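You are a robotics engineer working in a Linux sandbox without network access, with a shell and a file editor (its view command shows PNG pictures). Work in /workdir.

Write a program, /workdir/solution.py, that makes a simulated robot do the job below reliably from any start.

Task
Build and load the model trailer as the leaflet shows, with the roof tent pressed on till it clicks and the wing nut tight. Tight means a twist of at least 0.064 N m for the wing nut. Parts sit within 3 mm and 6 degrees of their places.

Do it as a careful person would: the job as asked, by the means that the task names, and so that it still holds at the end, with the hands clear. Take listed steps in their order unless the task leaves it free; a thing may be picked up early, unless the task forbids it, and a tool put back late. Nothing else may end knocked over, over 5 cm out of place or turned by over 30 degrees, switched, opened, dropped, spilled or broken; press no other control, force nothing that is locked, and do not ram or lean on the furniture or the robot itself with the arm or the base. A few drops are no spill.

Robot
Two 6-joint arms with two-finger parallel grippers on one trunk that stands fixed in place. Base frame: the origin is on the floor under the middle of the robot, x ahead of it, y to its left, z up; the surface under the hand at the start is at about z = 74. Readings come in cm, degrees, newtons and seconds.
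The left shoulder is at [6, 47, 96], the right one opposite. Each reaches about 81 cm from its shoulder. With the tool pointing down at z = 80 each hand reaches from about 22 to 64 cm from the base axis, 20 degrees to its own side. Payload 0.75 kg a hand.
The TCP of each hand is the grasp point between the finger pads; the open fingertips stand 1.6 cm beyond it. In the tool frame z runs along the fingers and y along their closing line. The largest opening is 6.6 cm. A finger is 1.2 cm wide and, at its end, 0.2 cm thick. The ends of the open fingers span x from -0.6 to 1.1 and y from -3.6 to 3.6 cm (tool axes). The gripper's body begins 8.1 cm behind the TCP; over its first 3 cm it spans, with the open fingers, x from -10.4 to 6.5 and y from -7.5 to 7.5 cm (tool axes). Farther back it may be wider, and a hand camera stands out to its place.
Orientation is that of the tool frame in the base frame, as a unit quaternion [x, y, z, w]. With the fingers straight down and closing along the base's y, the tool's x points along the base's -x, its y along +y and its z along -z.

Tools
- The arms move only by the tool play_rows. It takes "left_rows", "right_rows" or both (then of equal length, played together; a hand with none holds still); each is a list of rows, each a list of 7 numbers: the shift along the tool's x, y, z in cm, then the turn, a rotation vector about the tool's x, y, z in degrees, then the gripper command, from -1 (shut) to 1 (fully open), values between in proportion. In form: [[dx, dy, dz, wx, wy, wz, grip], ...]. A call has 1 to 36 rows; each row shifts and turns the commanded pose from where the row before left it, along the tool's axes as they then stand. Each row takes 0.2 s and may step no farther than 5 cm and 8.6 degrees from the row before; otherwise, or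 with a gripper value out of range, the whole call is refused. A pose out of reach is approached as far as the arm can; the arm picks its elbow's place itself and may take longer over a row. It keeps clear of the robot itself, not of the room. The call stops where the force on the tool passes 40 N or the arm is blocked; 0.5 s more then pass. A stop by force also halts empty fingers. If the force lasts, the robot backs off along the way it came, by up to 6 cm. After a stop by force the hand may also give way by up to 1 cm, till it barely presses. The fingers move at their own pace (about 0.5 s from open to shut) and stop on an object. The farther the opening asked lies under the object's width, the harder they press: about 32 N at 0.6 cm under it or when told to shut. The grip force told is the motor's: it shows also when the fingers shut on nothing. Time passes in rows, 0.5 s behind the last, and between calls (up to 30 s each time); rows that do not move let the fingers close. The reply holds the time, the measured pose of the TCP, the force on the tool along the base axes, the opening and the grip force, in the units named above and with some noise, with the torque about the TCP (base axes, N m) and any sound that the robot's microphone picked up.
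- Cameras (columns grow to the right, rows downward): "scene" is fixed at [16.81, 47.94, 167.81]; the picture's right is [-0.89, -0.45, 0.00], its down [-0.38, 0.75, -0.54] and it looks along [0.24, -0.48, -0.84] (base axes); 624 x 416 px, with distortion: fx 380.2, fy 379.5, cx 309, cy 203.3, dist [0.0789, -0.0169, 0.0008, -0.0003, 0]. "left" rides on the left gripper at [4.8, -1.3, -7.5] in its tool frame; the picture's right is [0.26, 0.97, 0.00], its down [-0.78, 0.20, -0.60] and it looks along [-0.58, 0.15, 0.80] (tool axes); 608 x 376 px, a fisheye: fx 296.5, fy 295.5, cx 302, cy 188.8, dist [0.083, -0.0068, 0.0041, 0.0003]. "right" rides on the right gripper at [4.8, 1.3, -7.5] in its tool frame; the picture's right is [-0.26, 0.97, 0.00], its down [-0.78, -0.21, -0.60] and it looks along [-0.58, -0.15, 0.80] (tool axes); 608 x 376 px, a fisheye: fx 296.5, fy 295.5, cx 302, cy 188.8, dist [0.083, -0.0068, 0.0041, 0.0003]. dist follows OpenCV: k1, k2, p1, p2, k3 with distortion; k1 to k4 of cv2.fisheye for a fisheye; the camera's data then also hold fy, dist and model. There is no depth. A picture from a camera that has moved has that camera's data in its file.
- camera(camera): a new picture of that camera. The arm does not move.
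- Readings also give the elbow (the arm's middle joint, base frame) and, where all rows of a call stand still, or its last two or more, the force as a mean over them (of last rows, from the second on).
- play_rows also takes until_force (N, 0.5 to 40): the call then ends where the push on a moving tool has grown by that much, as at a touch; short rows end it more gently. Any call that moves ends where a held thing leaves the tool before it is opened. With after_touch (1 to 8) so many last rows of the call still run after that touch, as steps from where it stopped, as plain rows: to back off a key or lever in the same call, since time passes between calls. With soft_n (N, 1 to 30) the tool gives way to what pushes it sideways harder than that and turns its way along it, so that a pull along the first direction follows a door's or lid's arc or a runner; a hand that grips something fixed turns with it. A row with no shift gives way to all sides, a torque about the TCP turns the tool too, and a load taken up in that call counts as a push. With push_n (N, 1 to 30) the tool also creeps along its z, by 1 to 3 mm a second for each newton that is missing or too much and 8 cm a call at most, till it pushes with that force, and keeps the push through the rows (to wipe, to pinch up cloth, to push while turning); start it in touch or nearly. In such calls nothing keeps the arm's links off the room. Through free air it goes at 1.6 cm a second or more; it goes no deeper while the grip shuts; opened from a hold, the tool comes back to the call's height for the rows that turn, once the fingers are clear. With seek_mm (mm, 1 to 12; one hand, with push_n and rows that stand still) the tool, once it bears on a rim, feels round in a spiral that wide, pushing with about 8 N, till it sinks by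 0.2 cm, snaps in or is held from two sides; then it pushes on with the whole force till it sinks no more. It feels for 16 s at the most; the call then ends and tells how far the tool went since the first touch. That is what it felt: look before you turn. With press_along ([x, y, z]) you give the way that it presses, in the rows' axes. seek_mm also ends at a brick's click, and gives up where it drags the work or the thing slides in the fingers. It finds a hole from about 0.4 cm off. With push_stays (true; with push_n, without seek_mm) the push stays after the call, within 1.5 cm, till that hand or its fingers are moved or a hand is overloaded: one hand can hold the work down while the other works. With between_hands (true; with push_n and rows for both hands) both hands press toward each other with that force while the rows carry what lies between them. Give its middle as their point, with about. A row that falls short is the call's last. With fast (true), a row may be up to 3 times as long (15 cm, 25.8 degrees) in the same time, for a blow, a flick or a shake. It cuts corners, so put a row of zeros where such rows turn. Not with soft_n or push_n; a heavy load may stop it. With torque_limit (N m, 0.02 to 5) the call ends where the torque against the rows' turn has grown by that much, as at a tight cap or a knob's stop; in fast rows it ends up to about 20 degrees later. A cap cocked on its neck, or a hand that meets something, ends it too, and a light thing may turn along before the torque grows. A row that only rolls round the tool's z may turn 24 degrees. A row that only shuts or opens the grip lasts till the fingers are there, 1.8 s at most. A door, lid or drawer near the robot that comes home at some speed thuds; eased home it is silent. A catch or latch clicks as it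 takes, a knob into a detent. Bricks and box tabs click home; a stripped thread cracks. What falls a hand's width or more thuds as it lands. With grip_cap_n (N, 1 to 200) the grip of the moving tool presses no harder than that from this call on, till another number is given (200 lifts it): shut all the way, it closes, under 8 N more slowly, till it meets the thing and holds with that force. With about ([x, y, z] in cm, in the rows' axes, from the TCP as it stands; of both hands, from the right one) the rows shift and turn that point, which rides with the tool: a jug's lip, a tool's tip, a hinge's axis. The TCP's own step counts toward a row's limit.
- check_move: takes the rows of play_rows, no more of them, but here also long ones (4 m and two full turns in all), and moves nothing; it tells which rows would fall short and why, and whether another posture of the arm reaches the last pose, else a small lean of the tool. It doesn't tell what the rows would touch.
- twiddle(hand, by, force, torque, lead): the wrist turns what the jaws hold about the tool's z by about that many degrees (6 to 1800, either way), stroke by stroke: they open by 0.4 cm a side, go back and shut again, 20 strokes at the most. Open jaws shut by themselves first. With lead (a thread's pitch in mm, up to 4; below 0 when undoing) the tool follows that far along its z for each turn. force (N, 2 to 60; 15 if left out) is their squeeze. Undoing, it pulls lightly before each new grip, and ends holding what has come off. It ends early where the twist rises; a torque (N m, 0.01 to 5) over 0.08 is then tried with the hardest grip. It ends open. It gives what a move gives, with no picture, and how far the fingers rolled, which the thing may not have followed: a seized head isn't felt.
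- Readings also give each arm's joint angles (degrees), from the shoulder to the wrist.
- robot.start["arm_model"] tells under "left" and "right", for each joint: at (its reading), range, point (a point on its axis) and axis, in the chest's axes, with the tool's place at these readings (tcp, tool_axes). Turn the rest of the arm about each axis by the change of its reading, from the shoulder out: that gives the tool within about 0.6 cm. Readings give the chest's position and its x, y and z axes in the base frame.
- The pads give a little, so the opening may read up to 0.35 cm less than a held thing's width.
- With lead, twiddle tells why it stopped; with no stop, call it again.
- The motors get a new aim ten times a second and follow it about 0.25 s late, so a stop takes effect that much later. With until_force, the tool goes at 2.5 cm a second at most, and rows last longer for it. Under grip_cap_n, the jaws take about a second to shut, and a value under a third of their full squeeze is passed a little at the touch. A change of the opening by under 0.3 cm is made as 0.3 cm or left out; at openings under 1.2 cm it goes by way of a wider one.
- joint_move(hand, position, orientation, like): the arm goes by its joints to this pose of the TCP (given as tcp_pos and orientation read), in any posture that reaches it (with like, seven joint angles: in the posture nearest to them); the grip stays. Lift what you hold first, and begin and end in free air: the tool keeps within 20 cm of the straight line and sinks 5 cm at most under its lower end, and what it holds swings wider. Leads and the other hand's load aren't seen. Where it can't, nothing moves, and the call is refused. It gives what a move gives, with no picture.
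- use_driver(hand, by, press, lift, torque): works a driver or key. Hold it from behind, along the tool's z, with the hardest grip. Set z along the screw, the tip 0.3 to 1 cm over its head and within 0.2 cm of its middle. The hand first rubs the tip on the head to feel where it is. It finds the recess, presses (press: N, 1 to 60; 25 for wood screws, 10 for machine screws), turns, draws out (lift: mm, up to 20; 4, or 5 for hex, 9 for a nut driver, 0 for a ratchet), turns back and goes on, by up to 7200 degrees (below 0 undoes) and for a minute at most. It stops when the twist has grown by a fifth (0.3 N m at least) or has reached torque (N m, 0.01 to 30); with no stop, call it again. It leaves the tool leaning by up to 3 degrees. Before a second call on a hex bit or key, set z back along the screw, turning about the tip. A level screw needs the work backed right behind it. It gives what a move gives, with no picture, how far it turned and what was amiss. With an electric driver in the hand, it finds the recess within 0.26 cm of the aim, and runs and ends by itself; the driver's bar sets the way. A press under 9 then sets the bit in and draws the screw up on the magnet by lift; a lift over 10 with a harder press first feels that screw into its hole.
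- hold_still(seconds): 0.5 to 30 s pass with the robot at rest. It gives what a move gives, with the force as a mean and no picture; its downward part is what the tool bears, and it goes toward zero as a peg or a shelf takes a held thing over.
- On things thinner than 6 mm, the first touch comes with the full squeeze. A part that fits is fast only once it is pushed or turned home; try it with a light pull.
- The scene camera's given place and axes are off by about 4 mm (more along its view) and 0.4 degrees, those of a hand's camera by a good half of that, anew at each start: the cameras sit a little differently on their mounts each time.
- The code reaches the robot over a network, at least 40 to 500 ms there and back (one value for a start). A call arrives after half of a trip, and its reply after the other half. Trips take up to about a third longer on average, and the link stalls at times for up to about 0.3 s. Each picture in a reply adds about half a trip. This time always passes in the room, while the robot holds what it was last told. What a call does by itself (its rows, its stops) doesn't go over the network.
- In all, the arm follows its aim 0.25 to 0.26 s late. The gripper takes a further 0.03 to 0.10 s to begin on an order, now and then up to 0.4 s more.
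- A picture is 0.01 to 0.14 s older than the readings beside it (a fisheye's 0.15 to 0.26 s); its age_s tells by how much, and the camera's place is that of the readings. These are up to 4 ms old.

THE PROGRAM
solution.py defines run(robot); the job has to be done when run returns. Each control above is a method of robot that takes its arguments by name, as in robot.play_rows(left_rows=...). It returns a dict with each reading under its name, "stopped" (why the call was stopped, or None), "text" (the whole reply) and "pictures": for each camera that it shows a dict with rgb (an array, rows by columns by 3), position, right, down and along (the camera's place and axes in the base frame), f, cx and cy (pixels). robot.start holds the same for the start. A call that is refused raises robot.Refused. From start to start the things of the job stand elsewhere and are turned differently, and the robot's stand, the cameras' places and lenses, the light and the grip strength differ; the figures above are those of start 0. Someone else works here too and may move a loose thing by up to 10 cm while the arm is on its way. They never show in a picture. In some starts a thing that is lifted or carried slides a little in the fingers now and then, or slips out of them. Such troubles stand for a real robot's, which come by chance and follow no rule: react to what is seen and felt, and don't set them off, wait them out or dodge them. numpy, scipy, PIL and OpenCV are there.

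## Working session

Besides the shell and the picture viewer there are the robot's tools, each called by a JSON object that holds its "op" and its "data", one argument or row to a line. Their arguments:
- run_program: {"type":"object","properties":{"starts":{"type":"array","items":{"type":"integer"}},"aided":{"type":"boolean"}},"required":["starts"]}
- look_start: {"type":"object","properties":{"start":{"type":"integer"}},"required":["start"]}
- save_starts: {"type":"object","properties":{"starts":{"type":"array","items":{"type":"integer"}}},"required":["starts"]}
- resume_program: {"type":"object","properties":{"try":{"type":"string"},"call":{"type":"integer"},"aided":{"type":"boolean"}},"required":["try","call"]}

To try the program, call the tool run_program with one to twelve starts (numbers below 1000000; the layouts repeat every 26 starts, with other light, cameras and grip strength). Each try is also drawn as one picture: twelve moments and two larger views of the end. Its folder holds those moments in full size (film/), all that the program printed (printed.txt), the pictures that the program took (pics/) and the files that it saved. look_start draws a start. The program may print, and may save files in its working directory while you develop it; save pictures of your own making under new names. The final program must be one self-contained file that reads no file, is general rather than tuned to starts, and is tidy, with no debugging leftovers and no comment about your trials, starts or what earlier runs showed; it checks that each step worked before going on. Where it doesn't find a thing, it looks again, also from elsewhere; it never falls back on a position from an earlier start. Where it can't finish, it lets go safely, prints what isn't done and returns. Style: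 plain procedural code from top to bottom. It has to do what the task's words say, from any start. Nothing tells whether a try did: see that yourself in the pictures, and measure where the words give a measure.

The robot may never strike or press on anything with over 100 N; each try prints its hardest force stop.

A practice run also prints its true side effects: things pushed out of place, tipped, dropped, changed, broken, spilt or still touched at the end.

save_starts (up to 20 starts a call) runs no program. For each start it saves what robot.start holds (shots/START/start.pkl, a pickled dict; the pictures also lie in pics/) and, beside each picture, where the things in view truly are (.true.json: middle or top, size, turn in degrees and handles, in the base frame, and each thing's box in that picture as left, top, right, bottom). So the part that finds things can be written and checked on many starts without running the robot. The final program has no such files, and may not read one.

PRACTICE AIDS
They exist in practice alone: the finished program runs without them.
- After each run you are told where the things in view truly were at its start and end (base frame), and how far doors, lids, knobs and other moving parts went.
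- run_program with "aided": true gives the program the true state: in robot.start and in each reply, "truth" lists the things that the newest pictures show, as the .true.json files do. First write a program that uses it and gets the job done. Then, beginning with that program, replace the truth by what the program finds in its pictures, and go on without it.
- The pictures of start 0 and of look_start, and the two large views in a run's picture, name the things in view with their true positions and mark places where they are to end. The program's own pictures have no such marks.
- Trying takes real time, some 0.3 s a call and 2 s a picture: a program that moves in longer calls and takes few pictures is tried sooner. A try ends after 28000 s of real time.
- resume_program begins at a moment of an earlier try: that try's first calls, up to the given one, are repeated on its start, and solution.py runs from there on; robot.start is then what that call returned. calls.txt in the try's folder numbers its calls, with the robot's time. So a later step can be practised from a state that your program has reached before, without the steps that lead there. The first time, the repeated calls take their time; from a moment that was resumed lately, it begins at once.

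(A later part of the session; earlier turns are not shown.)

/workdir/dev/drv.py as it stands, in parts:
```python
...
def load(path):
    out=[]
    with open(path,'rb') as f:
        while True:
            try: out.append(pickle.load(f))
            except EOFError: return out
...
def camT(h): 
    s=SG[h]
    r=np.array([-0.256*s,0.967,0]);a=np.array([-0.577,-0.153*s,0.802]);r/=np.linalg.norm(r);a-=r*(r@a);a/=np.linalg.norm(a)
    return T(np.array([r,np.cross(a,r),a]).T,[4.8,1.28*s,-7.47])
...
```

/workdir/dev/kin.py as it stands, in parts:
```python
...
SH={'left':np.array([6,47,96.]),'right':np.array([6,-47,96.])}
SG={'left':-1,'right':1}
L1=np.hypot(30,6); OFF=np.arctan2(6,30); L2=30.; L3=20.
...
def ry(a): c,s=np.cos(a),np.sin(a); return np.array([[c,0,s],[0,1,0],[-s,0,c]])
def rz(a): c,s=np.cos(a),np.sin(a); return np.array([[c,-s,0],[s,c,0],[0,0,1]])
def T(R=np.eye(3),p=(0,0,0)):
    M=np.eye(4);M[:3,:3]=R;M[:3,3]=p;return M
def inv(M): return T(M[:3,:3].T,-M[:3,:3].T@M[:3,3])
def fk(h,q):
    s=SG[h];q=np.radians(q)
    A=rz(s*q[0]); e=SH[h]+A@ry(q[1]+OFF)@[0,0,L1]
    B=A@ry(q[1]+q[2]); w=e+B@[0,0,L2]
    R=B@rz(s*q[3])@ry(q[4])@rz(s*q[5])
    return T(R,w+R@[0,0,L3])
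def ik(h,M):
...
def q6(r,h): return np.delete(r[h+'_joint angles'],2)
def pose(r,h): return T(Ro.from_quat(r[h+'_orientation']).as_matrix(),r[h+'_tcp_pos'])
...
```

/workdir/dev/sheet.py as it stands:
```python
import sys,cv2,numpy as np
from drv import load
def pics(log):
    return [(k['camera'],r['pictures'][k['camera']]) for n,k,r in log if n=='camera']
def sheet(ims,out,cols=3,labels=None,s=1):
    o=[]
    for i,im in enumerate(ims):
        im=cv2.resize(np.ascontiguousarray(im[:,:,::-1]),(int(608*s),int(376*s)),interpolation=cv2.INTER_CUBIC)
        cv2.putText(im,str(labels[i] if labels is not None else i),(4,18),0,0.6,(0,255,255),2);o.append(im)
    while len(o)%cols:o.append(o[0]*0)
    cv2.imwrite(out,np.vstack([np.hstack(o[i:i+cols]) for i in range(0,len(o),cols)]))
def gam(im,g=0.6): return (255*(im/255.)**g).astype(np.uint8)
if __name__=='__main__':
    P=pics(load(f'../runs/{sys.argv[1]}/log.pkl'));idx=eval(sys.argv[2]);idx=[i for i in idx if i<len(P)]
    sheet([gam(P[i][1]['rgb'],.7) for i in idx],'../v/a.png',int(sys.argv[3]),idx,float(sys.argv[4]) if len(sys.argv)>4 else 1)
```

View /workdir/v/b.png

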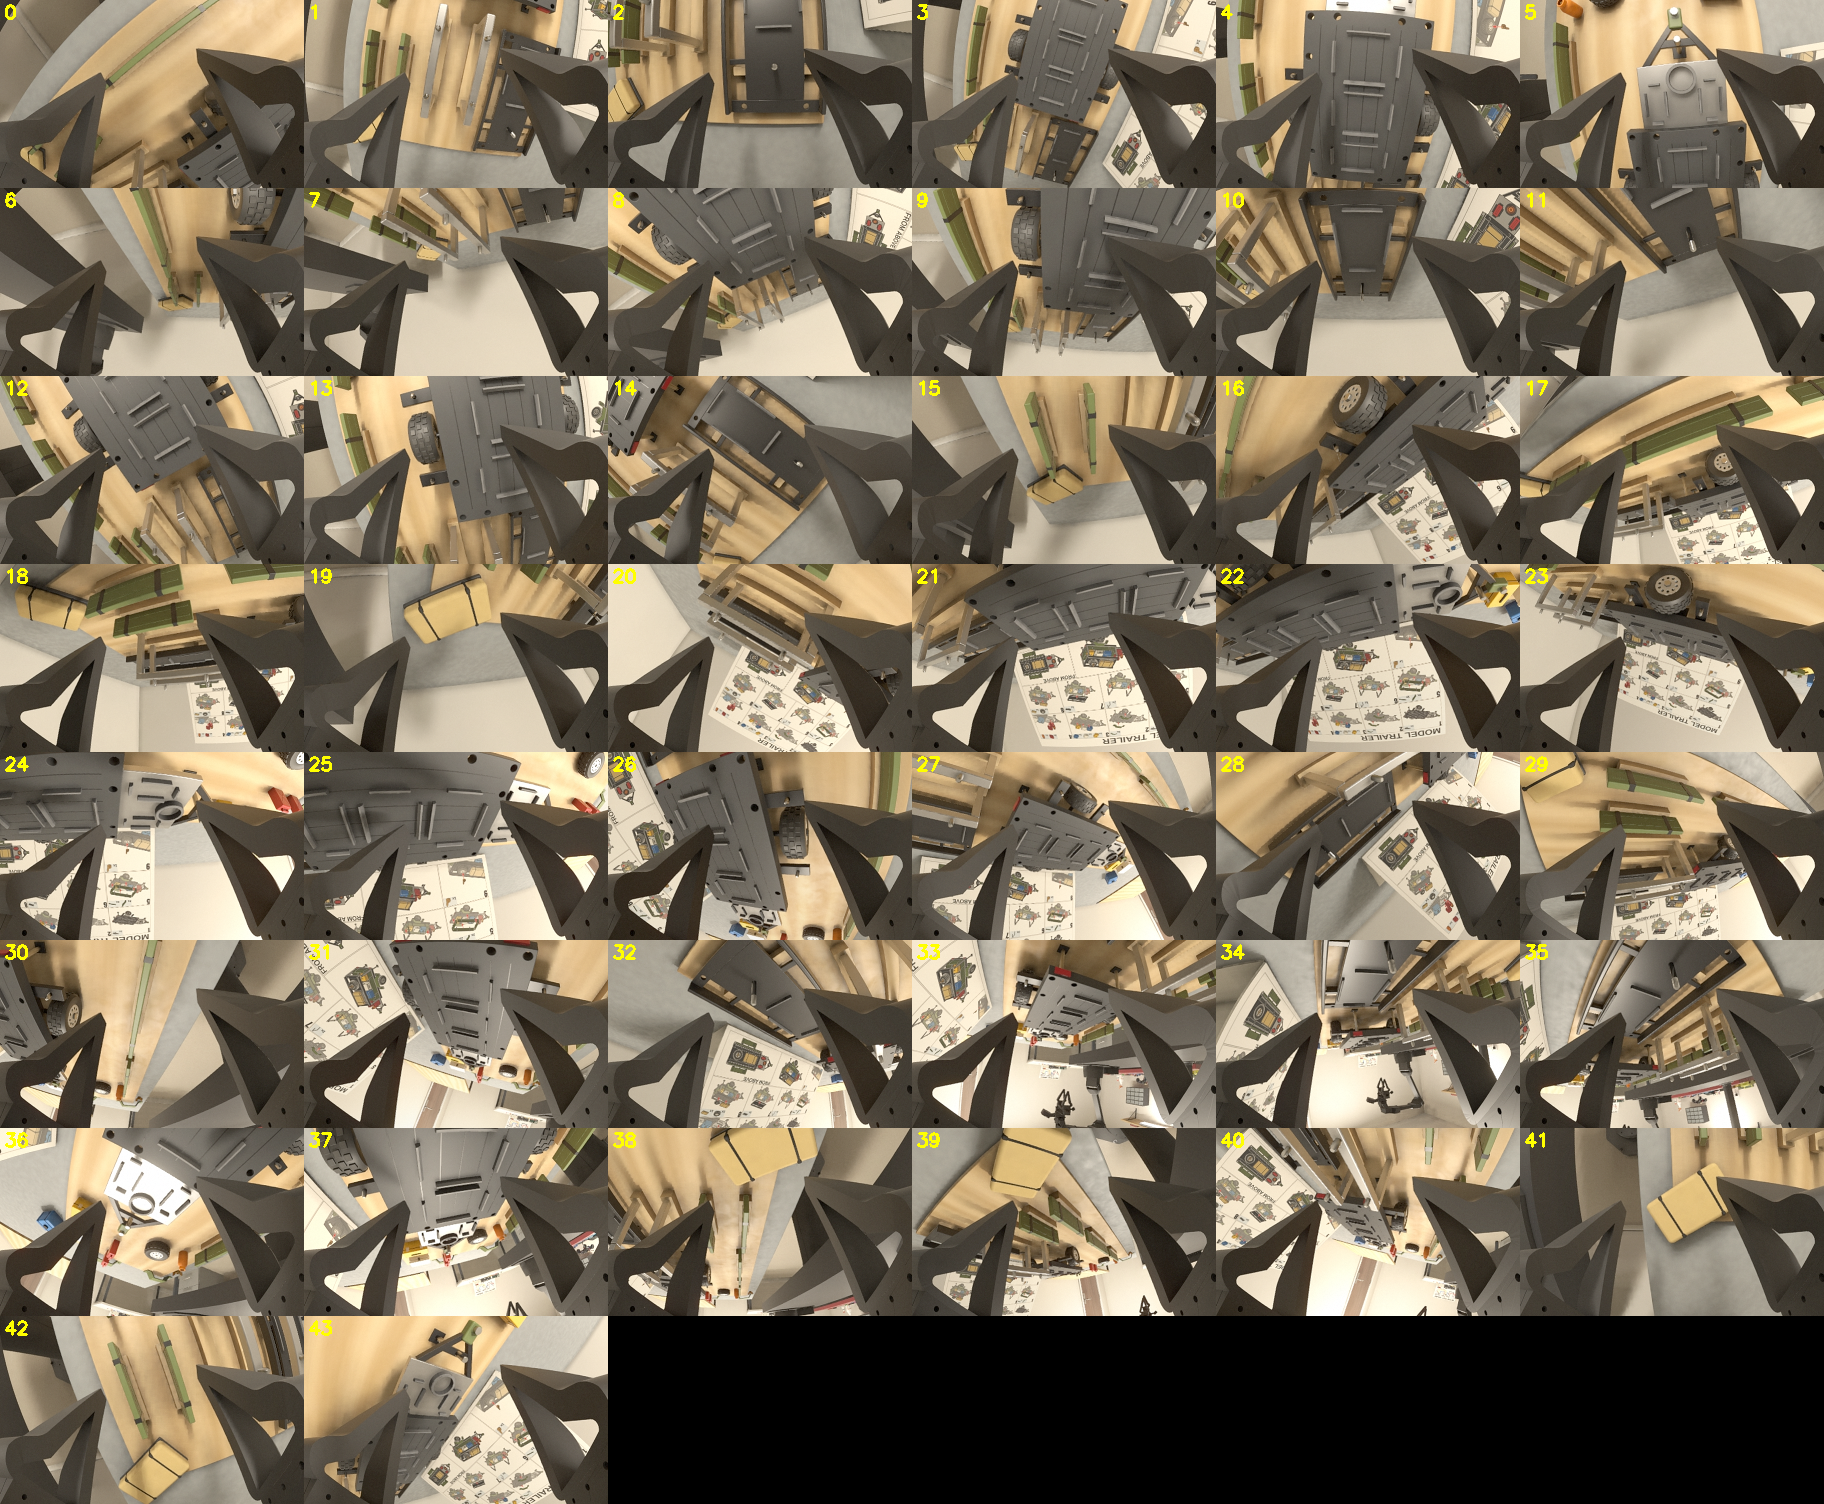

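View /workdir/v/a.png

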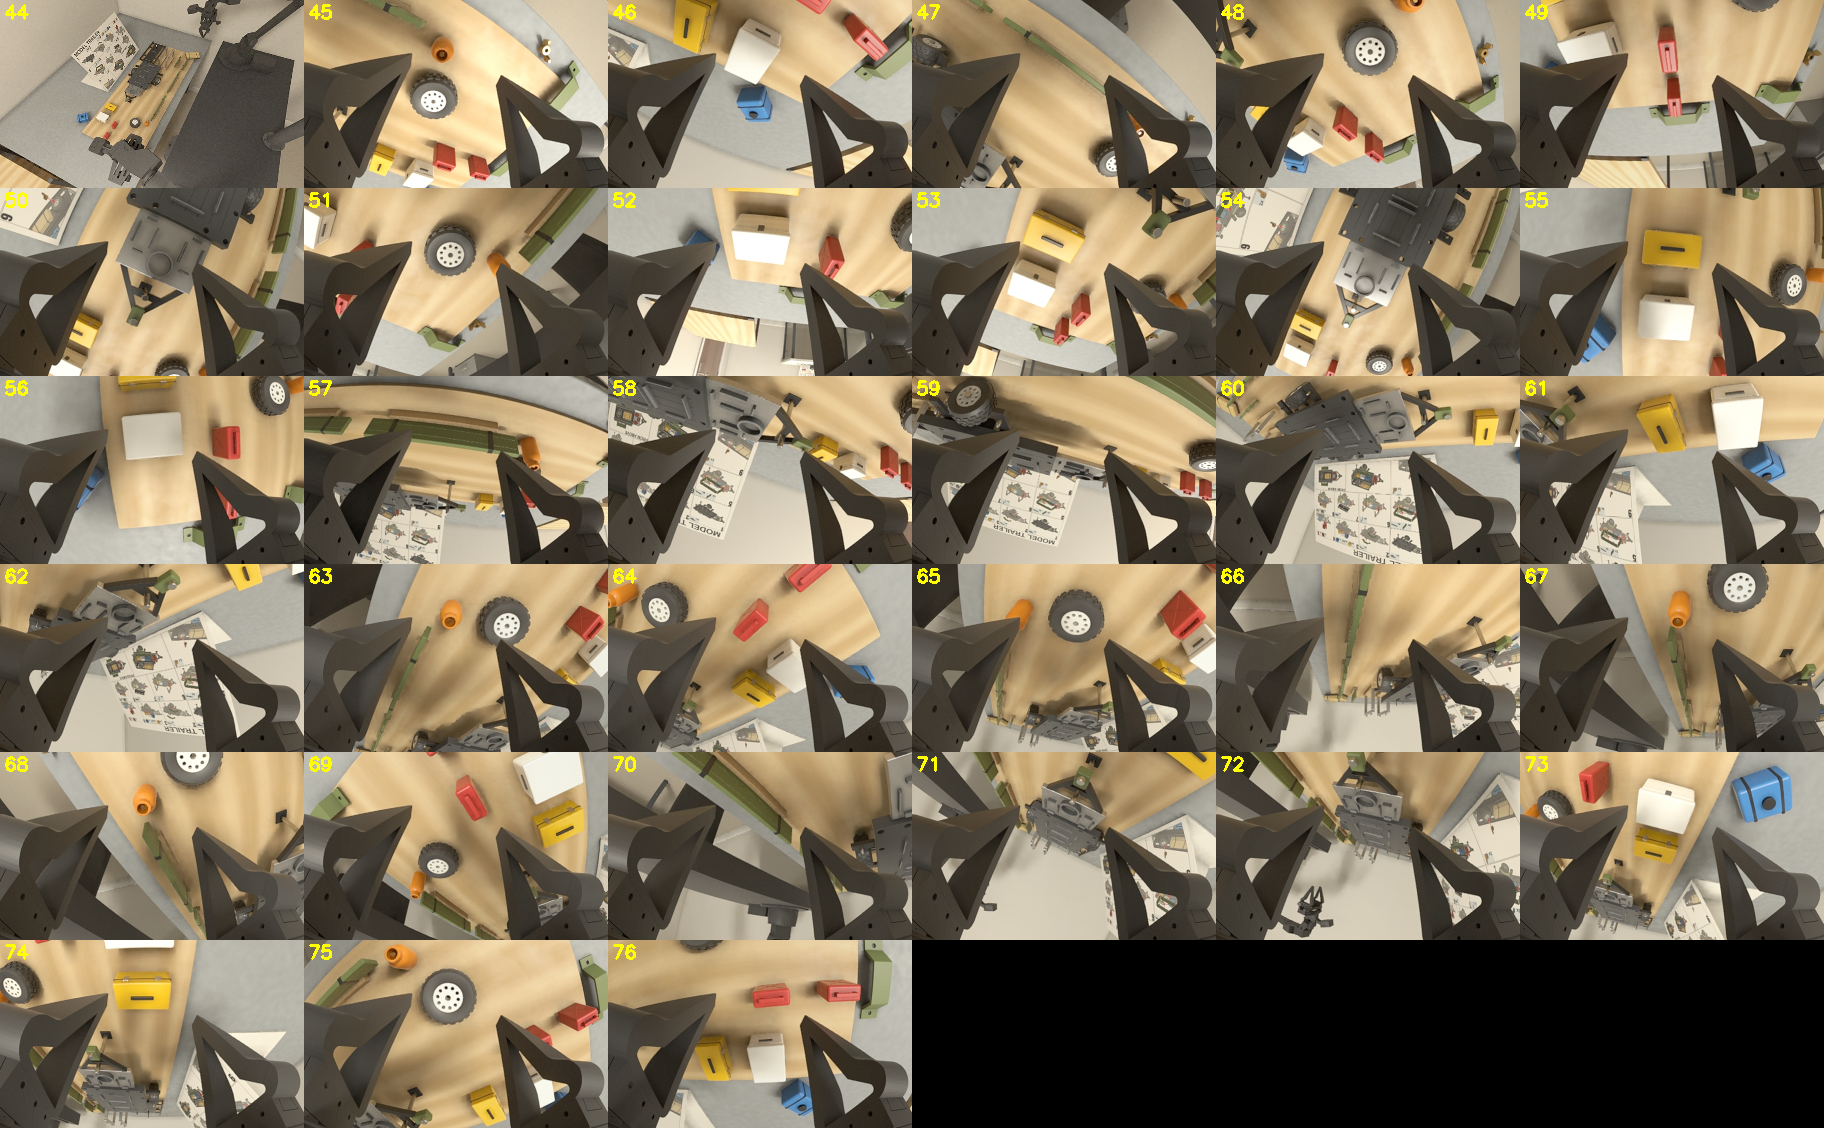

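```bash
cd /workdir/dev; python3 sheet.py 005_start0 "[3,4,5,13,2,1]" 2 1.6
```

```text
(no output)
```

View /workdir/v/a.png

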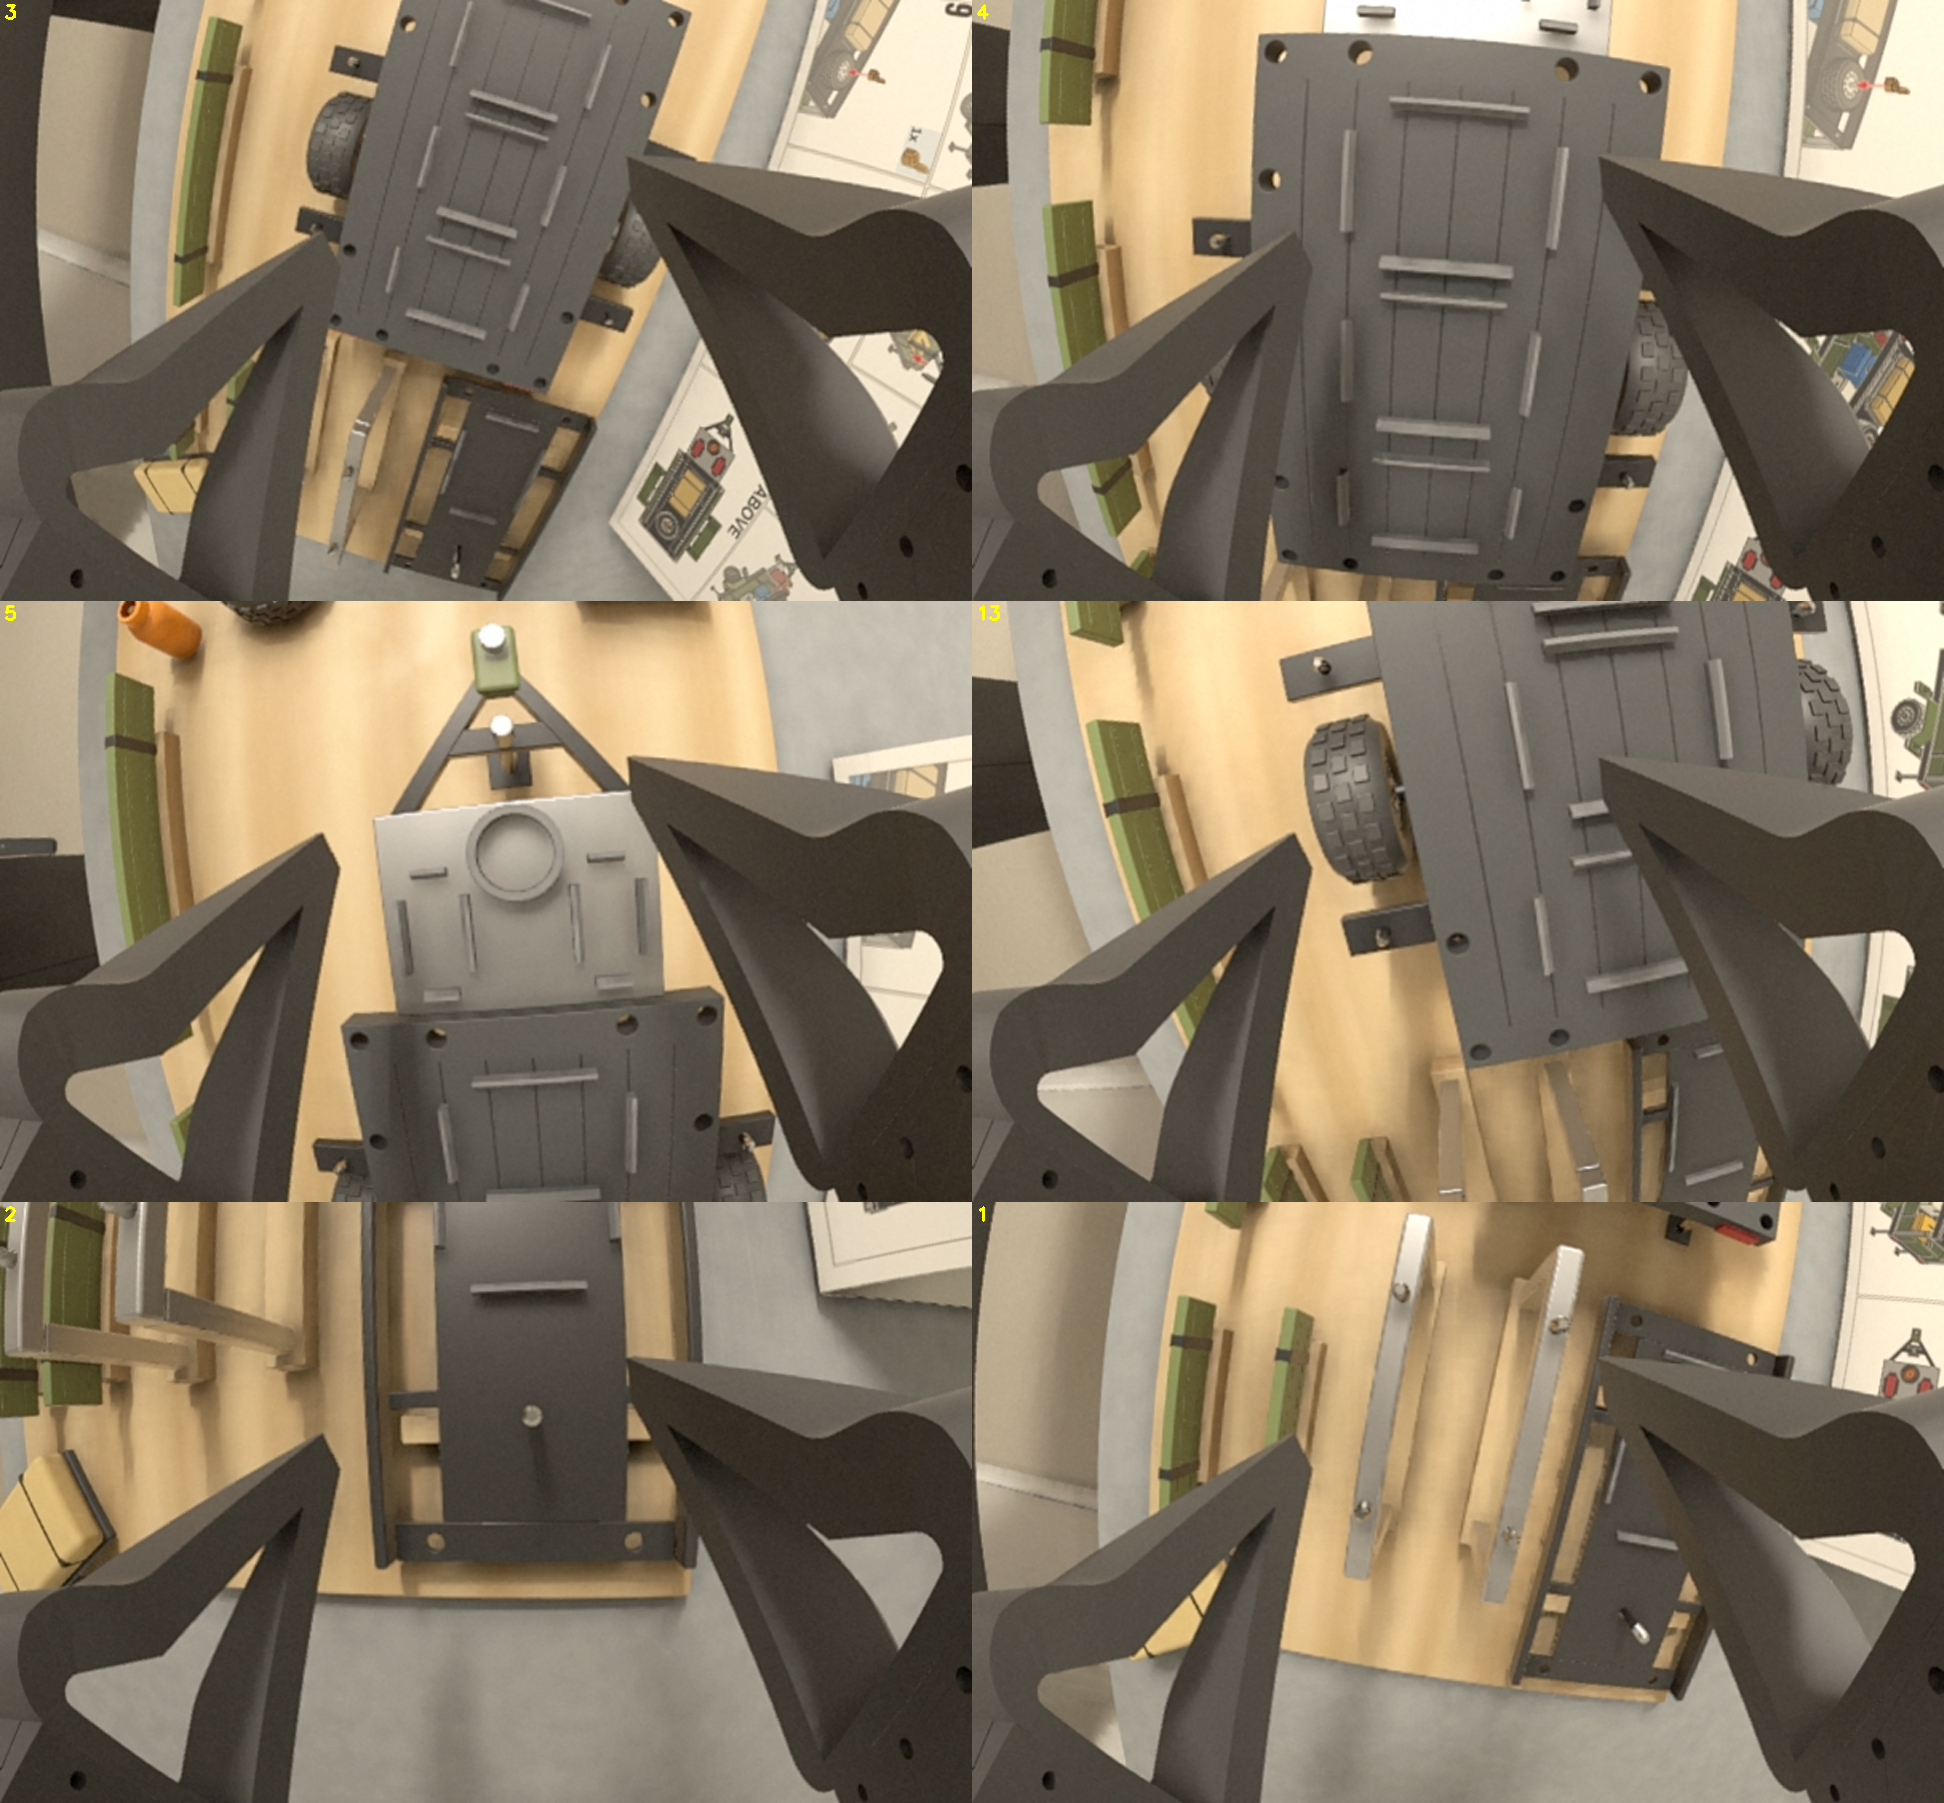

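```bash
cd /workdir/dev; cat > cam.py <<'E'
import numpy as np,cv2
from kin import *
def campose(c): 
    R=np.array([c['right'],c['down'],c['along']]).T;u,_,v=np.linalg.svd(R)
    return T(u@v,c['position'])
def proj(c,P):
    P=np.asarray(P,float);k=c['dist']
    if c['model']=='fisheye':
        r=np.hypot(P[...,0],P[...,1])+1e-12;t=np.arctan2(r,P[...,2]);t2=t*t
        s=t*(1+t2*(k[0]+t2*(k[1]+t2*(k[2]+t2*k[3]))))/r;x=P[...,0]*s;y=P[...,1]*s
    else:
        a=P[...,0]/P[...,2];b=P[...,1]/P[...,2];r2=a*a+b*b;s=1+r2*(k[0]+r2*(k[1]+r2*k[4]))
        x=a*s+2*k[2]*a*b+k[3]*(r2+2*a*a);y=b*s+k[2]*(r2+2*b*b)+2*k[3]*a*b
    return np.stack([c['f']*x+c['cx'],c['fy']*y+c['cy']],-1)
def rays(c,uv):
    uv=np.asarray(uv,float);x=(uv[...,0]-c['cx'])/c['f'];y=(uv[...,1]-c['cy'])/c['fy'];k=c['dist'];d=np.hypot(x,y)+1e-12;t=d.copy()
    if c['model']=='fisheye':
        for _ in range(12): t2=t*t;t=d/(1+t2*(k[0]+t2*(k[1]+t2*(k[2]+t2*k[3]))))
        return np.stack([x/d*np.sin(t),y/d*np.sin(t),np.cos(t)],-1)
    for _ in range(12): t2=t*t;t=d/(1+t2*(k[0]+t2*(k[1]+t2*k[4])))
    v=np.stack([x/d*t,y/d*t,np.ones_like(t)],-1);return v/np.linalg.norm(v,axis=-1,keepdims=True)
def tf(M,P): return np.asarray(P,float)@M[:3,:3].T+M[:3,3]
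def expm(d): return T(Ro.from_rotvec(d[3:]).as_matrix(),d[:3])
def logm(M): return np.r_[M[:3,3],Ro.from_matrix(M[:3,:3]).as_rotvec()]
def ortho(c,C,O,U,V,nu,nv,rgb=None):
    i,j=np.meshgrid(np.arange(nu),np.arange(nv));P=np.array(O)+i[...,None]*np.array(U)+j[...,None]*np.array(V)
    Q=tf(inv(C),P);uv=proj(c,Q).astype(np.float32);uv[Q[...,2]<0.5]=-9
    return cv2.remap(c['rgb'] if rgb is None else rgb,uv[...,0],uv[...,1],cv2.INTER_CUBIC)
E
cat > sfm1.py <<'E'
from drv import *;from cam import *
log=load('../runs/005_start0/log.pkl');V=[];last=None
for n,k,r in log:
    if n=='camera':
        if k['camera']!='scene':V.append(dict(h=k['camera'],c=r['pictures'][k['camera']],r=last,i=len(V)+(k['camera']=='left')))
    else:last=r
mask={}
for h in SH:
    G=np.array([cv2.cvtColor(v['c']['rgb'],cv2.COLOR_RGB2GRAY) for v in V if v['h']==h])
    m=(np.percentile(G,80,axis=0)<85).astype(np.uint8);mask[h]=cv2.dilate(m,np.ones((9,9)))
cv2.imwrite('../v/m.png',np.hstack([mask['left'],mask['right']])*255)
sift=cv2.SIFT_create(1500,contrastThreshold=0.015)
for v in V:
    g=cv2.cvtColor(v['c']['rgb'],cv2.COLOR_RGB2GRAY);g=(255*(g/255.)**.6).astype(np.uint8)
    kp,d=sift.detectAndCompute(g,1-mask[v['h']]);v['uv']=np.array([k.pt for k in kp])-0.25
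    d=np.sqrt(d/d.sum(1,keepdims=True));v['d']=d.astype(np.float32);v['C']=campose(v['c']);v['ray']=rays(v['c'],v['uv'])
pairs={}
for a in range(len(V)):
    for b in range(a):
        A,B=V[a],V[b];ra=A['ray']@A['C'][:3,:3].T;rb=B['ray']@B['C'][:3,:3].T;t=B['C'][:3,3]-A['C'][:3,3]
        S=A['d']@B['d'].T;j=S.argmax(1);i=np.arange(len(j));s1=S[i,j].copy();mut=S.argmax(0)[j]==i;S[i,j]=0;s2=S.max(1)
        ok=mut&(np.sqrt(2-2*s1+1e-6)<0.8*np.sqrt(2-2*s2+1e-6));i,j=i[ok],j[ok]
        if len(i)<8:continue
        x,y=ra[i],rb[j];cs=(x*y).sum(1);la=(x@t-cs*(y@t))/(1-cs*cs+1e-9);lb=(cs*(x@t)-y@t)/(1-cs*cs+1e-9)
        e=np.linalg.norm(x*la[:,None]-t-y*lb[:,None],axis=1);Z=A['C'][2,3]+x[:,2]*la
        ok=(la>4)&(lb>4)&(la<70)&(e<0.6+0.05*(la+lb))&(Z>68);i,j=i[ok],j[ok]
        if len(i)<10:continue
        pa=A['ray'][i];pb=B['ray'][j]
        E,m=cv2.findEssentialMat(pa[:,:2]/pa[:,2:],pb[:,:2]/pb[:,2:],np.eye(3),cv2.RANSAC,.999,0.004)
        if m is None or m.sum()<9:continue
        m=m.ravel()>0;pairs[a,b]=(i[m],j[m])
print(len(pairs),np.bincount(np.array(list(pairs)).ravel()))
pickle.dump((V,pairs,mask),open('sfm1.pkl','wb'))
E
time python3 sfm1.py
cat > sfm2.py <<'E'
from drv import *;from cam import *
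import scipy.sparse as sp, scipy.sparse.linalg as spl
V,pairs,mask=pickle.load(open('sfm1.pkl','rb'))
par={}
def find(x):
    while par.setdefault(x,x)!=x: par[x]=par[par[x]];x=par[x]
    return x
key=lambda a,i:(a,tuple(V[a]['uv'][i].round(1)))
for (a,b),(I,J) in pairs.items():
    for i,j in zip(I,J): par[find(key(a,i))]=find(key(b,j))
tr={}
for x in list(par): tr.setdefault(find(x),[]).append(x)
tr=[t for t in tr.values() if len({a for a,_ in t})==len(t)]
ci=np.array([a for t in tr for a,_ in t]);pi=np.array([k for k,t in enumerate(tr) for _ in t]);uv=np.array([u for t in tr for _,u in t]);c=V[0]['c']
print(len(tr),len(ci))
C=[v['C'].copy() for v in V];C0=[x.copy() for x in C];ray=rays(c,uv)
def tri():
    R=np.array([x[:3,:3] for x in C])[ci];o=np.array([x[:3,3] for x in C])[ci];d=np.einsum('nij,nj->ni',R,ray)
    M=np.eye(3)-d[:,:,None]*d[:,None,:];A=np.zeros((len(tr),3,3))+1e-6*np.eye(3);b=np.zeros((len(tr),3))
    np.add.at(A,pi,M);np.add.at(b,pi,np.einsum('nij,nj->ni',M,o));return np.linalg.solve(A,b[...,None])[...,0]
X=tri();n=len(V)
for it,s in enumerate([20]*4+[8]*4+[3]*5+[1.5]*5+[.7]*8):
    if it in(4,8,13):X=tri()
    R=np.array([x[:3,:3] for x in C])[ci];o=np.array([x[:3,3] for x in C])[ci];P=np.einsum('nji,nj->ni',R,X[pi]-o)
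    u=proj(c,P);e=u-uv;Jp=np.stack([(proj(c,P+1e-4*np.eye(3)[k])-u)/1e-4 for k in range(3)],-1)
    w=1/np.sqrt(1+(e*e).sum(1)/s/s)/max(s,.5)*(P[:,2]>2)
    if it>13:w/=np.sqrt(1+(e*e).sum(1)/s/s/4)
    Jc=np.concatenate([-Jp,np.cross(Jp,P[:,None,:])],2);Jx=np.einsum('nij,nkj->nik',Jp,R)
    rows=np.repeat(np.arange(2*len(ci)),9);cols=np.repeat(np.c_[6*ci[:,None]+np.arange(6),6*n+3*pi[:,None]+np.arange(3)],2,0).ravel()
    J=sp.csr_matrix(((np.concatenate([Jc,Jx],2)*w[:,None,None]).ravel(),(rows,cols)),shape=(2*len(ci),6*n+3*len(tr)))
    pw=np.r_[np.tile([1/.6**2]*3+[1/.05**2]*3,n),np.full(3*len(tr),1e-2)];pr=np.r_[np.concatenate([logm(inv(a)@b) for a,b in zip(C0,C)]),np.zeros(3*len(tr))]
    d=-spl.spsolve((J.T@J+sp.diags(pw)).tocsc(),J.T@(e*w[:,None]).ravel()+pw*pr)
    C=[x@expm(d[6*k:6*k+6]) for k,x in enumerate(C)];X+=d[6*n:].reshape(-1,3)
en=np.linalg.norm(e,axis=1);print(np.median(en),(en<1).mean())
for k,v in enumerate(V):
    D=C[k]@inv(camT(v['h']));D0=C0[k]@inv(camT(v['h']));v['Cb']=C[k];v['n']=((ci==k)&(en<1)).sum()
    print(v['i'],v['n'],(D[:3,3]-D0[:3,3]).round(2),np.degrees(Ro.from_matrix(D[:3,:3]@D0[:3,:3].T).as_rotvec()).round(1),q6(v['r'],v['h']).round(0))
pickle.dump((V,X,mask),open('sfm2.pkl','wb'))
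E
time python3 sfm2.py
```

```text
596 [ 1 19  2 35 25  3  1  3 20  4 14  1 14  8  3  1 35 23 17  1 26 27 30 26
 36 34 33 29 32 25  0 28 33 23 10  5 18 10  2 13 33  1  1 39  8 15  4  8
  3 19  7  3  1 25  4  5 22 37 23 33 29 37  8 21 16 23  7  5  6  0 21 29
  7  8  8  6]
2879 9842
0.21219811225778962 0.8730948994106889
0 8 [-0.37 -0.08 -0.07] [ 0.3  0.9 -0.9] [ 35.  24. 103.  24.  59.  47.]
1 69 [-0.56 -0.43 -0.52] [-1.1  0.9  1.1] [  9.  16. 104.  27.  60.  60.]
2 13 [-0.26 -0.36  0.02] [-2.4  2.8  1.4] [-5. 41. 77. 29. 71. 63.]
3 173 [-0.26 -0.68 -0.55] [-2.5 -0.2  0. ] [31. 45. 43. 18. 89. 91.]
4 119 [-0.16 -0.71 -0.64] [-2.4 -0.3  0.6] [ 35.  46.  58.  21.  65. 100.]
5 27 [-0.03 -0.68 -0.83] [-3.5 -0.8  0.5] [ 41.  60.  35.  27.  65. 118.]
6 10 [ 0.17 -0.36  0.56] [-1.8 -2.5  0.7] [ 51.  44.  67.  -2.  95. 141.]
7 23 [-0.33 -0.66  1.02] [-1.1  0.  -1.6] [ 31.  55.  43. -18. 116. 135.]
8 116 [-0.2  -0.95  0.17] [-2.7 -0.4 -1.2] [ 45.  62.  28. -20. 101. 141.]
9 40 [ 0.19 -0.9  -0.14] [-2.9 -0.4 -0.6] [ 44.  55.  44.  -6.  93. 115.]
10 52 [-0.21 -0.8   0.19] [-3.   0.  -1.3] [ 28.  54.  49. -18.  86. 105.]
11 5 [-0.68 -0.23  0.37] [-2.9  1.4 -2.6] [ 19.  45.  67. -20.  79. 127.]
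12 87 [-0.54 -0.63 -0.56] [-2.   0.2  0.6] [ 28.  28.  88.  19.  50. 127.]
13 66 [-0.27 -0.59 -0.63] [-2.   0.1  0.7] [ 34.  28.  93.  21.  44. 108.]
14 20 [-0.28  0.55 -0.  ] [-4.7  2.3  1.5] [  7.  23.  98.  22.  39. 122.]
15 8 [ 0.24 -0.21  0.1 ] [-1.6 -0.5 -0.4] [ 34.  15. 117. -10.  56. 127.]
16 215 [ 0.51 -0.63 -0.27] [-2.6 -1.5 -0.3] [ 52.  24. 104. -34.  39. 112.]
17 182 [ 0.79 -0.42 -0.47] [-2.5 -2.   0. ] [ 62.  14. 123. -34.  36. 100.]
18 125 [ 0.47 -0.08  0.01] [-2.4 -1.8 -0.1] [ 52.   3. 142. -54.  38. 106.]
19 9 [-0.29 -0.15 -0.29] [ 0.   0.3 -0.3] [ 28.  -7. 151. -37.  34. 124.]
20 306 [ 0.49 -0.09  0.09] [-2.3 -2.1 -0.1] [ 47.  11. 132. -68.  44.  70.]
21 370 [ 0.49 -0.6  -0.02] [-2.6 -1.5 -0.4] [ 49.  29.  94. -40.  45.  81.]
22 387 [ 0.55 -0.58  0.04] [-2.5 -1.6 -0.7] [ 56.  40.  74. -38.  52.  78.]
23 315 [ 0.68 -0.25  0.15] [-2.2 -2.4 -0.5] [ 69.  36.  90. -49.  68.  80.]
24 250 [ 0.43 -0.46 -0.26] [-2.5 -1.3 -0.3] [ 54.  41.  74. -26.  37.  46.]
25 199 [ 0.04 -0.35 -0.5 ] [-2.2 -0.3  0.7] [39. 36. 79. 13. 43.  7.]
26 214 [-0.1  -0.48 -0.35] [-2.4 -0.6  0.2] [ 44.  26.  98. -19.  45. -33.]
27 235 [-0.52 -0.14 -0.48] [-1.5  0.1  1.2] [ 26.  12. 109.  26.  47. -36.]
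28 182 [-0.57  0.5  -0.17] [ 0.1 -0.1  1.6] [ -8.  20. 115.  61.  47. -44.]
29 151 [-0.42  0.52 -0.52] [0.1 0.2 1.9] [  5.  -2. 145.  50.  32. -72.]
30 0 [0. 0. 0.] [0. 0. 0.] [ 40.  12. 122.  17.  35. -88.]
31 231 [-0.62  0.1  -0.62] [-1.6  0.1  1.2] [ 28.  20. 107.  25.  22. -91.]
32 236 [-0.85  0.46 -0.25] [-0.4  0.6  1.2] [ -4.  26. 103.  32.  37. -88.]
33 141 [-0.96 -0.16 -0.32] [-1.1  0.2  1.2] [   8.   45.   63.   40.   78. -128.]
34 70 [-0.86 -0.48  0.26] [-1.   1.7  1.9] [  -8.   64.   37.   39.  101. -125.]
35 46 [-0.88 -0.54  0.26] [-1.1  2.4  1. ] [  -0.   66.   28.   19.  108. -140.]
36 71 [-0.3  -0.49 -0.56] [-2.6 -0.5 -0. ] [ 41.  57.  36.  12.  72. -95.]
37 60 [-0.42 -0.4  -0.4 ] [-1.7 -0.4  0.9] [ 28.  58.  42.  31.  83. -82.]
38 15 [-0.58  0.23  0.23] [-0.9  0.7  2. ] [  -7.    5.  134.   21.   48. -131.]
39 45 [-0.62  0.7  -0.41] [0.7 0.4 2.4] [ -22.   -1.  149.   43.   43. -128.]
40 201 [-0.76  0.76 -0.33] [ 0.1 -0.2  2. ] [   9.    3.  137.   72.   22. -146.]
41 9 [-0.39 -0.14 -0.18] [-1.1  0.6 -0.6] [-13.   4. 137.  27.  52.  49.]
42 9 [-0.32  0.33  0.03] [1.8 0.8 1.3] [  8.   2. 139.  45.  32.  67.]
43 330 [ 0.64 -0.83 -0.33] [-2.6 -1.5 -1. ] [ 58.  56.  40. -23.  63. 109.]
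45 46 [0.47 0.15 0.23] [-1.5  1.7  5.2] [44. 27. 99.  5. 58. 52.]
46 97 [ 0.03 -0.01  0.31] [-2.9  1.1  4.8] [28. 34. 85. -7. 43. 37.]
47 21 [ 0.17 -0.24 -0.06] [0.5 0.7 4.1] [48. 41. 72. 24. 71. 55.]
48 66 [0.07 0.05 0.24] [-2.1  0.9  4.7] [40. 30. 93.  0. 57. 73.]
49 31 [ 0.08 -0.57 -0.15] [-0.1  0.2  4.4] [ 33.  37.  79. -10.  66. 100.]
50 80 [0.39 0.09 0.95] [-2.4  3.8  3.6] [ 40.  43.  67.  20.  43. 124.]
51 34 [ 0.19 -0.19  0.26] [-1.3  0.5  4.2] [ 40.  31.  91.   3.  56. 144.]
52 38 [-0.35 -1.    0.51] [-2.3  1.4  1.9] [ 37.  58.  41. -24.  86. 112.]
53 27 [-0.6  -0.65  0.46] [-1.5  2.2  1.5] [ 36.  62.  31.  -8.  86. 132.]
54 131 [0.05 0.06 0.82] [-2.2  3.6  3. ] [ 46.  53.  38.   5.  65. 139.]
55 16 [-0.13 -0.28  0.28] [0.8 0.8 5.1] [23. 49. 63. 28. 59. 86.]
56 26 [-0.08 -0.73  1.21] [-3.5 -1.   3.2] [16. 49. 62. 25. 68. 72.]
57 151 [-0.14  0.74  0.12] [-1.7  1.4  5.6] [ 70.  27. 100. -32.  44.  77.]
58 251 [-0.08  0.81 -0.12] [-3.1  1.6  4.9] [ 59.  39.  81. -53.  43.  92.]
59 250 [-0.14  0.93 -0.04] [-2.7  1.9  5. ] [ 70.  44.  77. -54.  48.  95.]
60 354 [-0.14  0.5   0.32] [-2.5  3.1  4. ] [47. 30. 79.  6. 43. -1.]
61 122 [0.08 0.28 0.34] [-3.2  1.6  4.5] [31. 39. 79.  1. 41. -8.]
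62 327 [0.16 0.8  0.13] [-3.2  2.7  4.4] [ 44.  30.  91.  -6.  21. -17.]
63 67 [0.05 0.43 0.08] [-1.3  0.9  5.2] [ 48.  27.  97.  -2.  57. -32.]
64 62 [0.22 0.13 0.41] [-2.3  0.6  4.7] [ 26.  35.  84.   2.  60. -42.]
65 83 [0.26 0.35 0.33] [-1.7  1.5  5.1] [ 35.  24. 105.  16.  45. -65.]
66 95 [ 0.54  0.66 -0.14] [-1.9  2.4  4.7] [ 50.  23. 109.  26.  27. -71.]
67 49 [0.32 0.34 0.31] [-1.2  1.6  5. ] [ 41.  23. 104.  16.  52. -89.]
68 32 [0.41 0.43 0.51] [0.2 1.8 4.4] [ 48.  28.  95.  -0.  58. -89.]
69 45 [0.55 0.02 0.18] [-2.4  0.8  4.8] [  29.   34.   86.    0.   61. -114.]
70 0 [0. 0. 0.] [0. 0. 0.] [  44.   46.   64.   24.   78. -112.]
71 132 [0.56 0.35 0.83] [-2.2  2.8  3. ] [ 25.  49.  62.  46.  71. -85.]
72 170 [0.38 0.47 0.85] [-1.8  2.7  2.2] [ 26.  66.  27.  41.  89. -86.]
73 95 [ 0.29 -0.06  0.6 ] [-2.8  1.   4. ] [ 20.  52.  52.  10.  76. -79.]
74 128 [ 0.2  -0.05  0.58] [-2.8  1.5  3.6] [ 27.  57.  42.   8.  77. -84.]
75 56 [0.07 0.04 0.36] [-1.8  0.6  4.5] [39. 41. 74. -0. 79. -9.]
76 71 [ 0.16 -0.12  0.61] [-1.8  0.9  4.3] [27. 42. 71.  5. 74. -3.]
real	0m30.061s
user	0m50.998s
sys	0m2.536s

real	5m38.297s
user	5m7.089s
sys	0m31.297s
```

```bash
cd /workdir/dev; cat > calib1.py <<'E'
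from drv import *;from cam import *
from scipy.optimize import least_squares
np.set_printoptions(suppress=True,linewidth=200)
V,X,mask=pickle.load(open('sfm2.pkl','rb'))
V=[v for v in V if v['n']>=45]
def grav(h,q):
    # rough gravity torque on each joint
    def U(q):
        s=SG[h];a=np.radians(q);M=fk(h,q);w=M[:3,3]-20*M[:3,2];e=SH[h]+rz(s*a[0])@ry(a[1]+OFF)@[0,0,L1]
        return (0.9*(e[2]+96)/2+0.9*(e[2]+w[2])/2+1.0*(w[2]+9*M[2,2]))*.0981
    return np.array([(U(q+.01*np.eye(6)[k])-U(q))/np.radians(.01) for k in range(6)])
for v in V:
    v['q']=ik(v['h'],pose(v['r'],v['h']));v['g']=grav(v['h'],v['q']);v['X']=inv(pose(v['r'],v['h']))@v['C']
def res(p,mode,pr=False):
    out=[];G=expm(p[:6]);sc=1+p[6]
    for v in V:
        k=7+(v['h']=='left')*24;P=p[k:k+24];q=v['q']+P[:6]
        if mode>0:q=q-P[12:18]*v['g']
        M=fk(v['h'],q)
        if mode>1:M=expm(P[18:24])@M
        M=M@v['X']@expm(P[6:12]);B=v['Cb'].copy();B[:3,3]=(B[:3,3]-[45,0,85])*sc+[45,0,85]
        d=logm(inv(M)@G@B);out+=list(d[:3]/.1)+list(np.degrees(d[3:])/.3)
        if pr:print(v['i'],v['n'],d[:3].round(2),np.degrees(d[3:]).round(2))
    for k in(7,31):out+=list(p[k:k+6]/3)+list(p[k+6:k+9]/.2)+list(p[k+9:k+12]/.005)+list(p[k+12:k+18]/1)+list(p[k+18:k+21]/.5)+list(p[k+21:k+24]/.01)
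    return np.array(out)
for mode in(0,1,2):
    s=least_squares(res,np.zeros(55),args=(mode,),loss='soft_l1');p=s.x;r=s.fun[:6*len(V)].reshape(-1,6)
    print(mode,'rms',np.median(np.abs(r),0)*1.48*[.1,.1,.1,.3,.3,.3],'G',p[:7].round(3))
    for k in(7,31):print('  off',p[k:k+6].round(2),'cam',p[k+6:k+9].round(2),np.degrees(p[k+9:k+12]).round(2),'g',p[k+12:k+18].round(2),'base',p[k+18:k+24].round(3))
    if mode==1:res(p,mode,True)
E
time python3 calib1.py
```

```text
0 rms [0.08744574 0.09764387 0.09657332 0.13461877 0.17895539 0.16036932] G [-1.315 -0.11   1.057  0.004  0.011  0.011 -0.001]
  off [ 0.24 -0.18 -0.02 -1.51  1.94 -0.06] cam [0.11 0.12 0.16] [-0.2   0.06  0.02] g [ 0. -0. -0.  0. -0.  0.] base [-0.  0. -0. -0. -0. -0.]
  off [-0.82 -0.85  0.3   2.92  0.95  3.23] cam [-0.04  0.03 -0.44] [-0.07  0.2   0.11] g [0. 0. 0. 0. 0. 0.] base [0. 0. 0. 0. 0. 0.]
1 rms [0.07838682 0.09188028 0.08625077 0.15425636 0.13637048 0.15043049] G [-1.336 -0.13   1.123  0.004  0.011  0.011 -0.001]
  off [ 0.24 -0.12 -0.53 -1.53  1.92 -0.04] cam [0.11 0.14 0.11] [-0.14  0.05  0.01] g [ 0.   -0.02  0.16 -0.34 -0.48 -0.  ] base [ 0.  0.  0. -0. -0. -0.]
  off [-0.78 -1.66  1.13  2.93  1.01  3.26] cam [-0.04  0.03 -0.43] [-0.08  0.2   0.11] g [ 0.    0.08 -0.22  0.11  0.41  0.  ] base [0. 0. 0. 0. 0. 0.]
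1 69 [0.11 0.13 0.01] [ 0.38 -0.1   0.01]
3 173 [-0.05 -0.13 -0.01] [-0.04  0.12  0.25]
4 119 [-0.07 -0.04  0.  ] [-0.06  0.21  0.03]
8 116 [-0.1   0.07  0.08] [-0.09 -0.17 -0.04]
10 52 [ 0.02 -0.13 -0.06] [-0.29 -0.56  0.37]
12 87 [-0.07  0.07 -0.06] [0.19 0.02 0.25]
13 66 [ 0.04  0.01 -0.05] [ 0.04 -0.1   0.21]
16 215 [ 0.   -0.03  0.06] [-0.1  -0.06  0.04]
17 182 [-0.01 -0.05  0.22] [-0.18 -0.09 -0.05]
18 125 [ 0.16  0.   -0.19] [ 0.17 -0.23 -0.08]
20 306 [ 0.05 -0.05 -0.01] [ 0.17  0.07 -0.  ]
21 370 [-0.02  0.03  0.06] [-0.02  0.02  0.  ]
22 387 [-0.01  0.1   0.  ] [ 0.09  0.01 -0.03]
23 315 [-0.01 -0.07  0.05] [ 0.05  0.07 -0.05]
24 250 [-0.02  0.1  -0.05] [ 0.08 -0.02 -0.1 ]
25 199 [-0.01  0.09  0.03] [-0.01  0.06 -0.11]
26 214 [ 0.03 -0.04 -0.12] [ 0.01  0.09 -0.06]
27 235 [-0.01  0.06 -0.09] [-0.08  0.09 -0.11]
28 182 [ 0.04 -0.08  0.01] [-0.13 -0.07  0.09]
29 151 [-0.14  0.    0.11] [-0.04  0.23 -0.14]
31 231 [0.04 0.03 0.01] [ 0.05 -0.05 -0.15]
32 236 [ 0.22  0.02 -0.02] [-0.16 -0.15  0.18]
33 141 [ 0.06 -0.06  0.11] [ 0.08 -0.2  -0.38]
34 70 [-0.12  0.13 -0.29] [-0.14  0.83  0.63]
35 46 [-0.06 -0.12 -0.12] [-0.94  0.92  0.28]
36 71 [0.06 0.1  0.07] [ 0.41 -0.12 -0.03]
37 60 [ 0.01 -0.06  0.04] [-0.09 -0.24 -0.57]
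39 45 [-0.15 -0.06  0.04] [ 0.12  0.67 -0.2 ]
40 201 [ 0.07  0.05 -0.08] [ 0.12 -0.03 -0.1 ]
43 330 [0.   0.   0.11] [-0.14  0.03  0.09]
45 46 [-0.06  0.46  0.32] [ 0.39 -0.04 -0.21]
46 97 [-0.05  0.01 -0.04] [-0.05 -0.09  0.11]
48 66 [0.18 0.08 0.14] [-0.04 -0.66 -0.16]
50 80 [-0.05 -0.11 -0.2 ] [-0.6   0.26 -0.12]
54 131 [-0.02 -0.1  -0.19] [-0.6   0.12  0.01]
57 151 [-0.12  0.19 -0.29] [-0.17  0.2   0.11]
58 251 [ 0.    0.08 -0.2 ] [0.02 0.1  0.3 ]
59 250 [-0.02  0.28 -0.35] [0.17 0.21 0.33]
60 354 [-0.03  0.03  0.01] [ 0.21  0.08 -0.12]
61 122 [ 0.06 -0.01 -0.01] [-0.08 -0.2  -0.04]
62 327 [ 0.02  0.04 -0.03] [ 0.   -0.2  -0.11]
63 67 [ 0.02 -0.06  0.1 ] [0.19 0.32 0.07]
64 62 [ 0.09 -0.02 -0.02] [-0.11  0.04  0.22]
65 83 [-0.04  0.01 -0.04] [0.21 0.19 0.02]
66 95 [ 0.18 -0.28  0.14] [0.09 0.06 0.27]
67 49 [-0.05  0.06 -0.01] [ 0.48  0.08 -0.07]
69 45 [ 0.17 -0.12  0.13] [ 0.1  -0.01  0.01]
71 132 [-0.01 -0.12  0.01] [-0.02 -0.05 -0.1 ]
72 170 [-0.1  -0.14 -0.01] [-0.03 -0.08 -0.13]
73 95 [-0.11 -0.02  0.07] [-0.14  0.06 -0.05]
74 128 [-0.08  0.05  0.14] [-0.1  -0.09 -0.01]
75 56 [ 0.15 -0.07  0.05] [-0.29 -0.41 -0.09]
76 71 [ 0.06  0.06 -0.06] [ 0.   -0.05  0.1 ]
2 rms [0.06405467 0.08714667 0.10110719 0.17417266 0.19781071 0.11154425] G [-1.361 -0.049  0.852  0.005  0.012  0.005 -0.   ]
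  off [-0.07 -0.08 -0.45 -1.5   1.93 -0.01] cam [0.12 0.16 0.09] [-0.1   0.05  0.01] g [-0.   -0.01  0.15 -0.28 -0.47  0.  ] base [-0.005  0.078 -0.321  0.002 -0.002  0.   ]
  off [-0.36 -0.44  0.51  2.77  0.75  3.35] cam [-0.03 -0.03 -0.37] [-0.17  0.24  0.12] g [ 0.    0.01 -0.13  0.27  0.47  0.  ] base [ 0.005 -0.078  0.321 -0.002  0.002 -0.   ]
real	0m35.627s
user	0m41.021s
sys	0m0.216s
```

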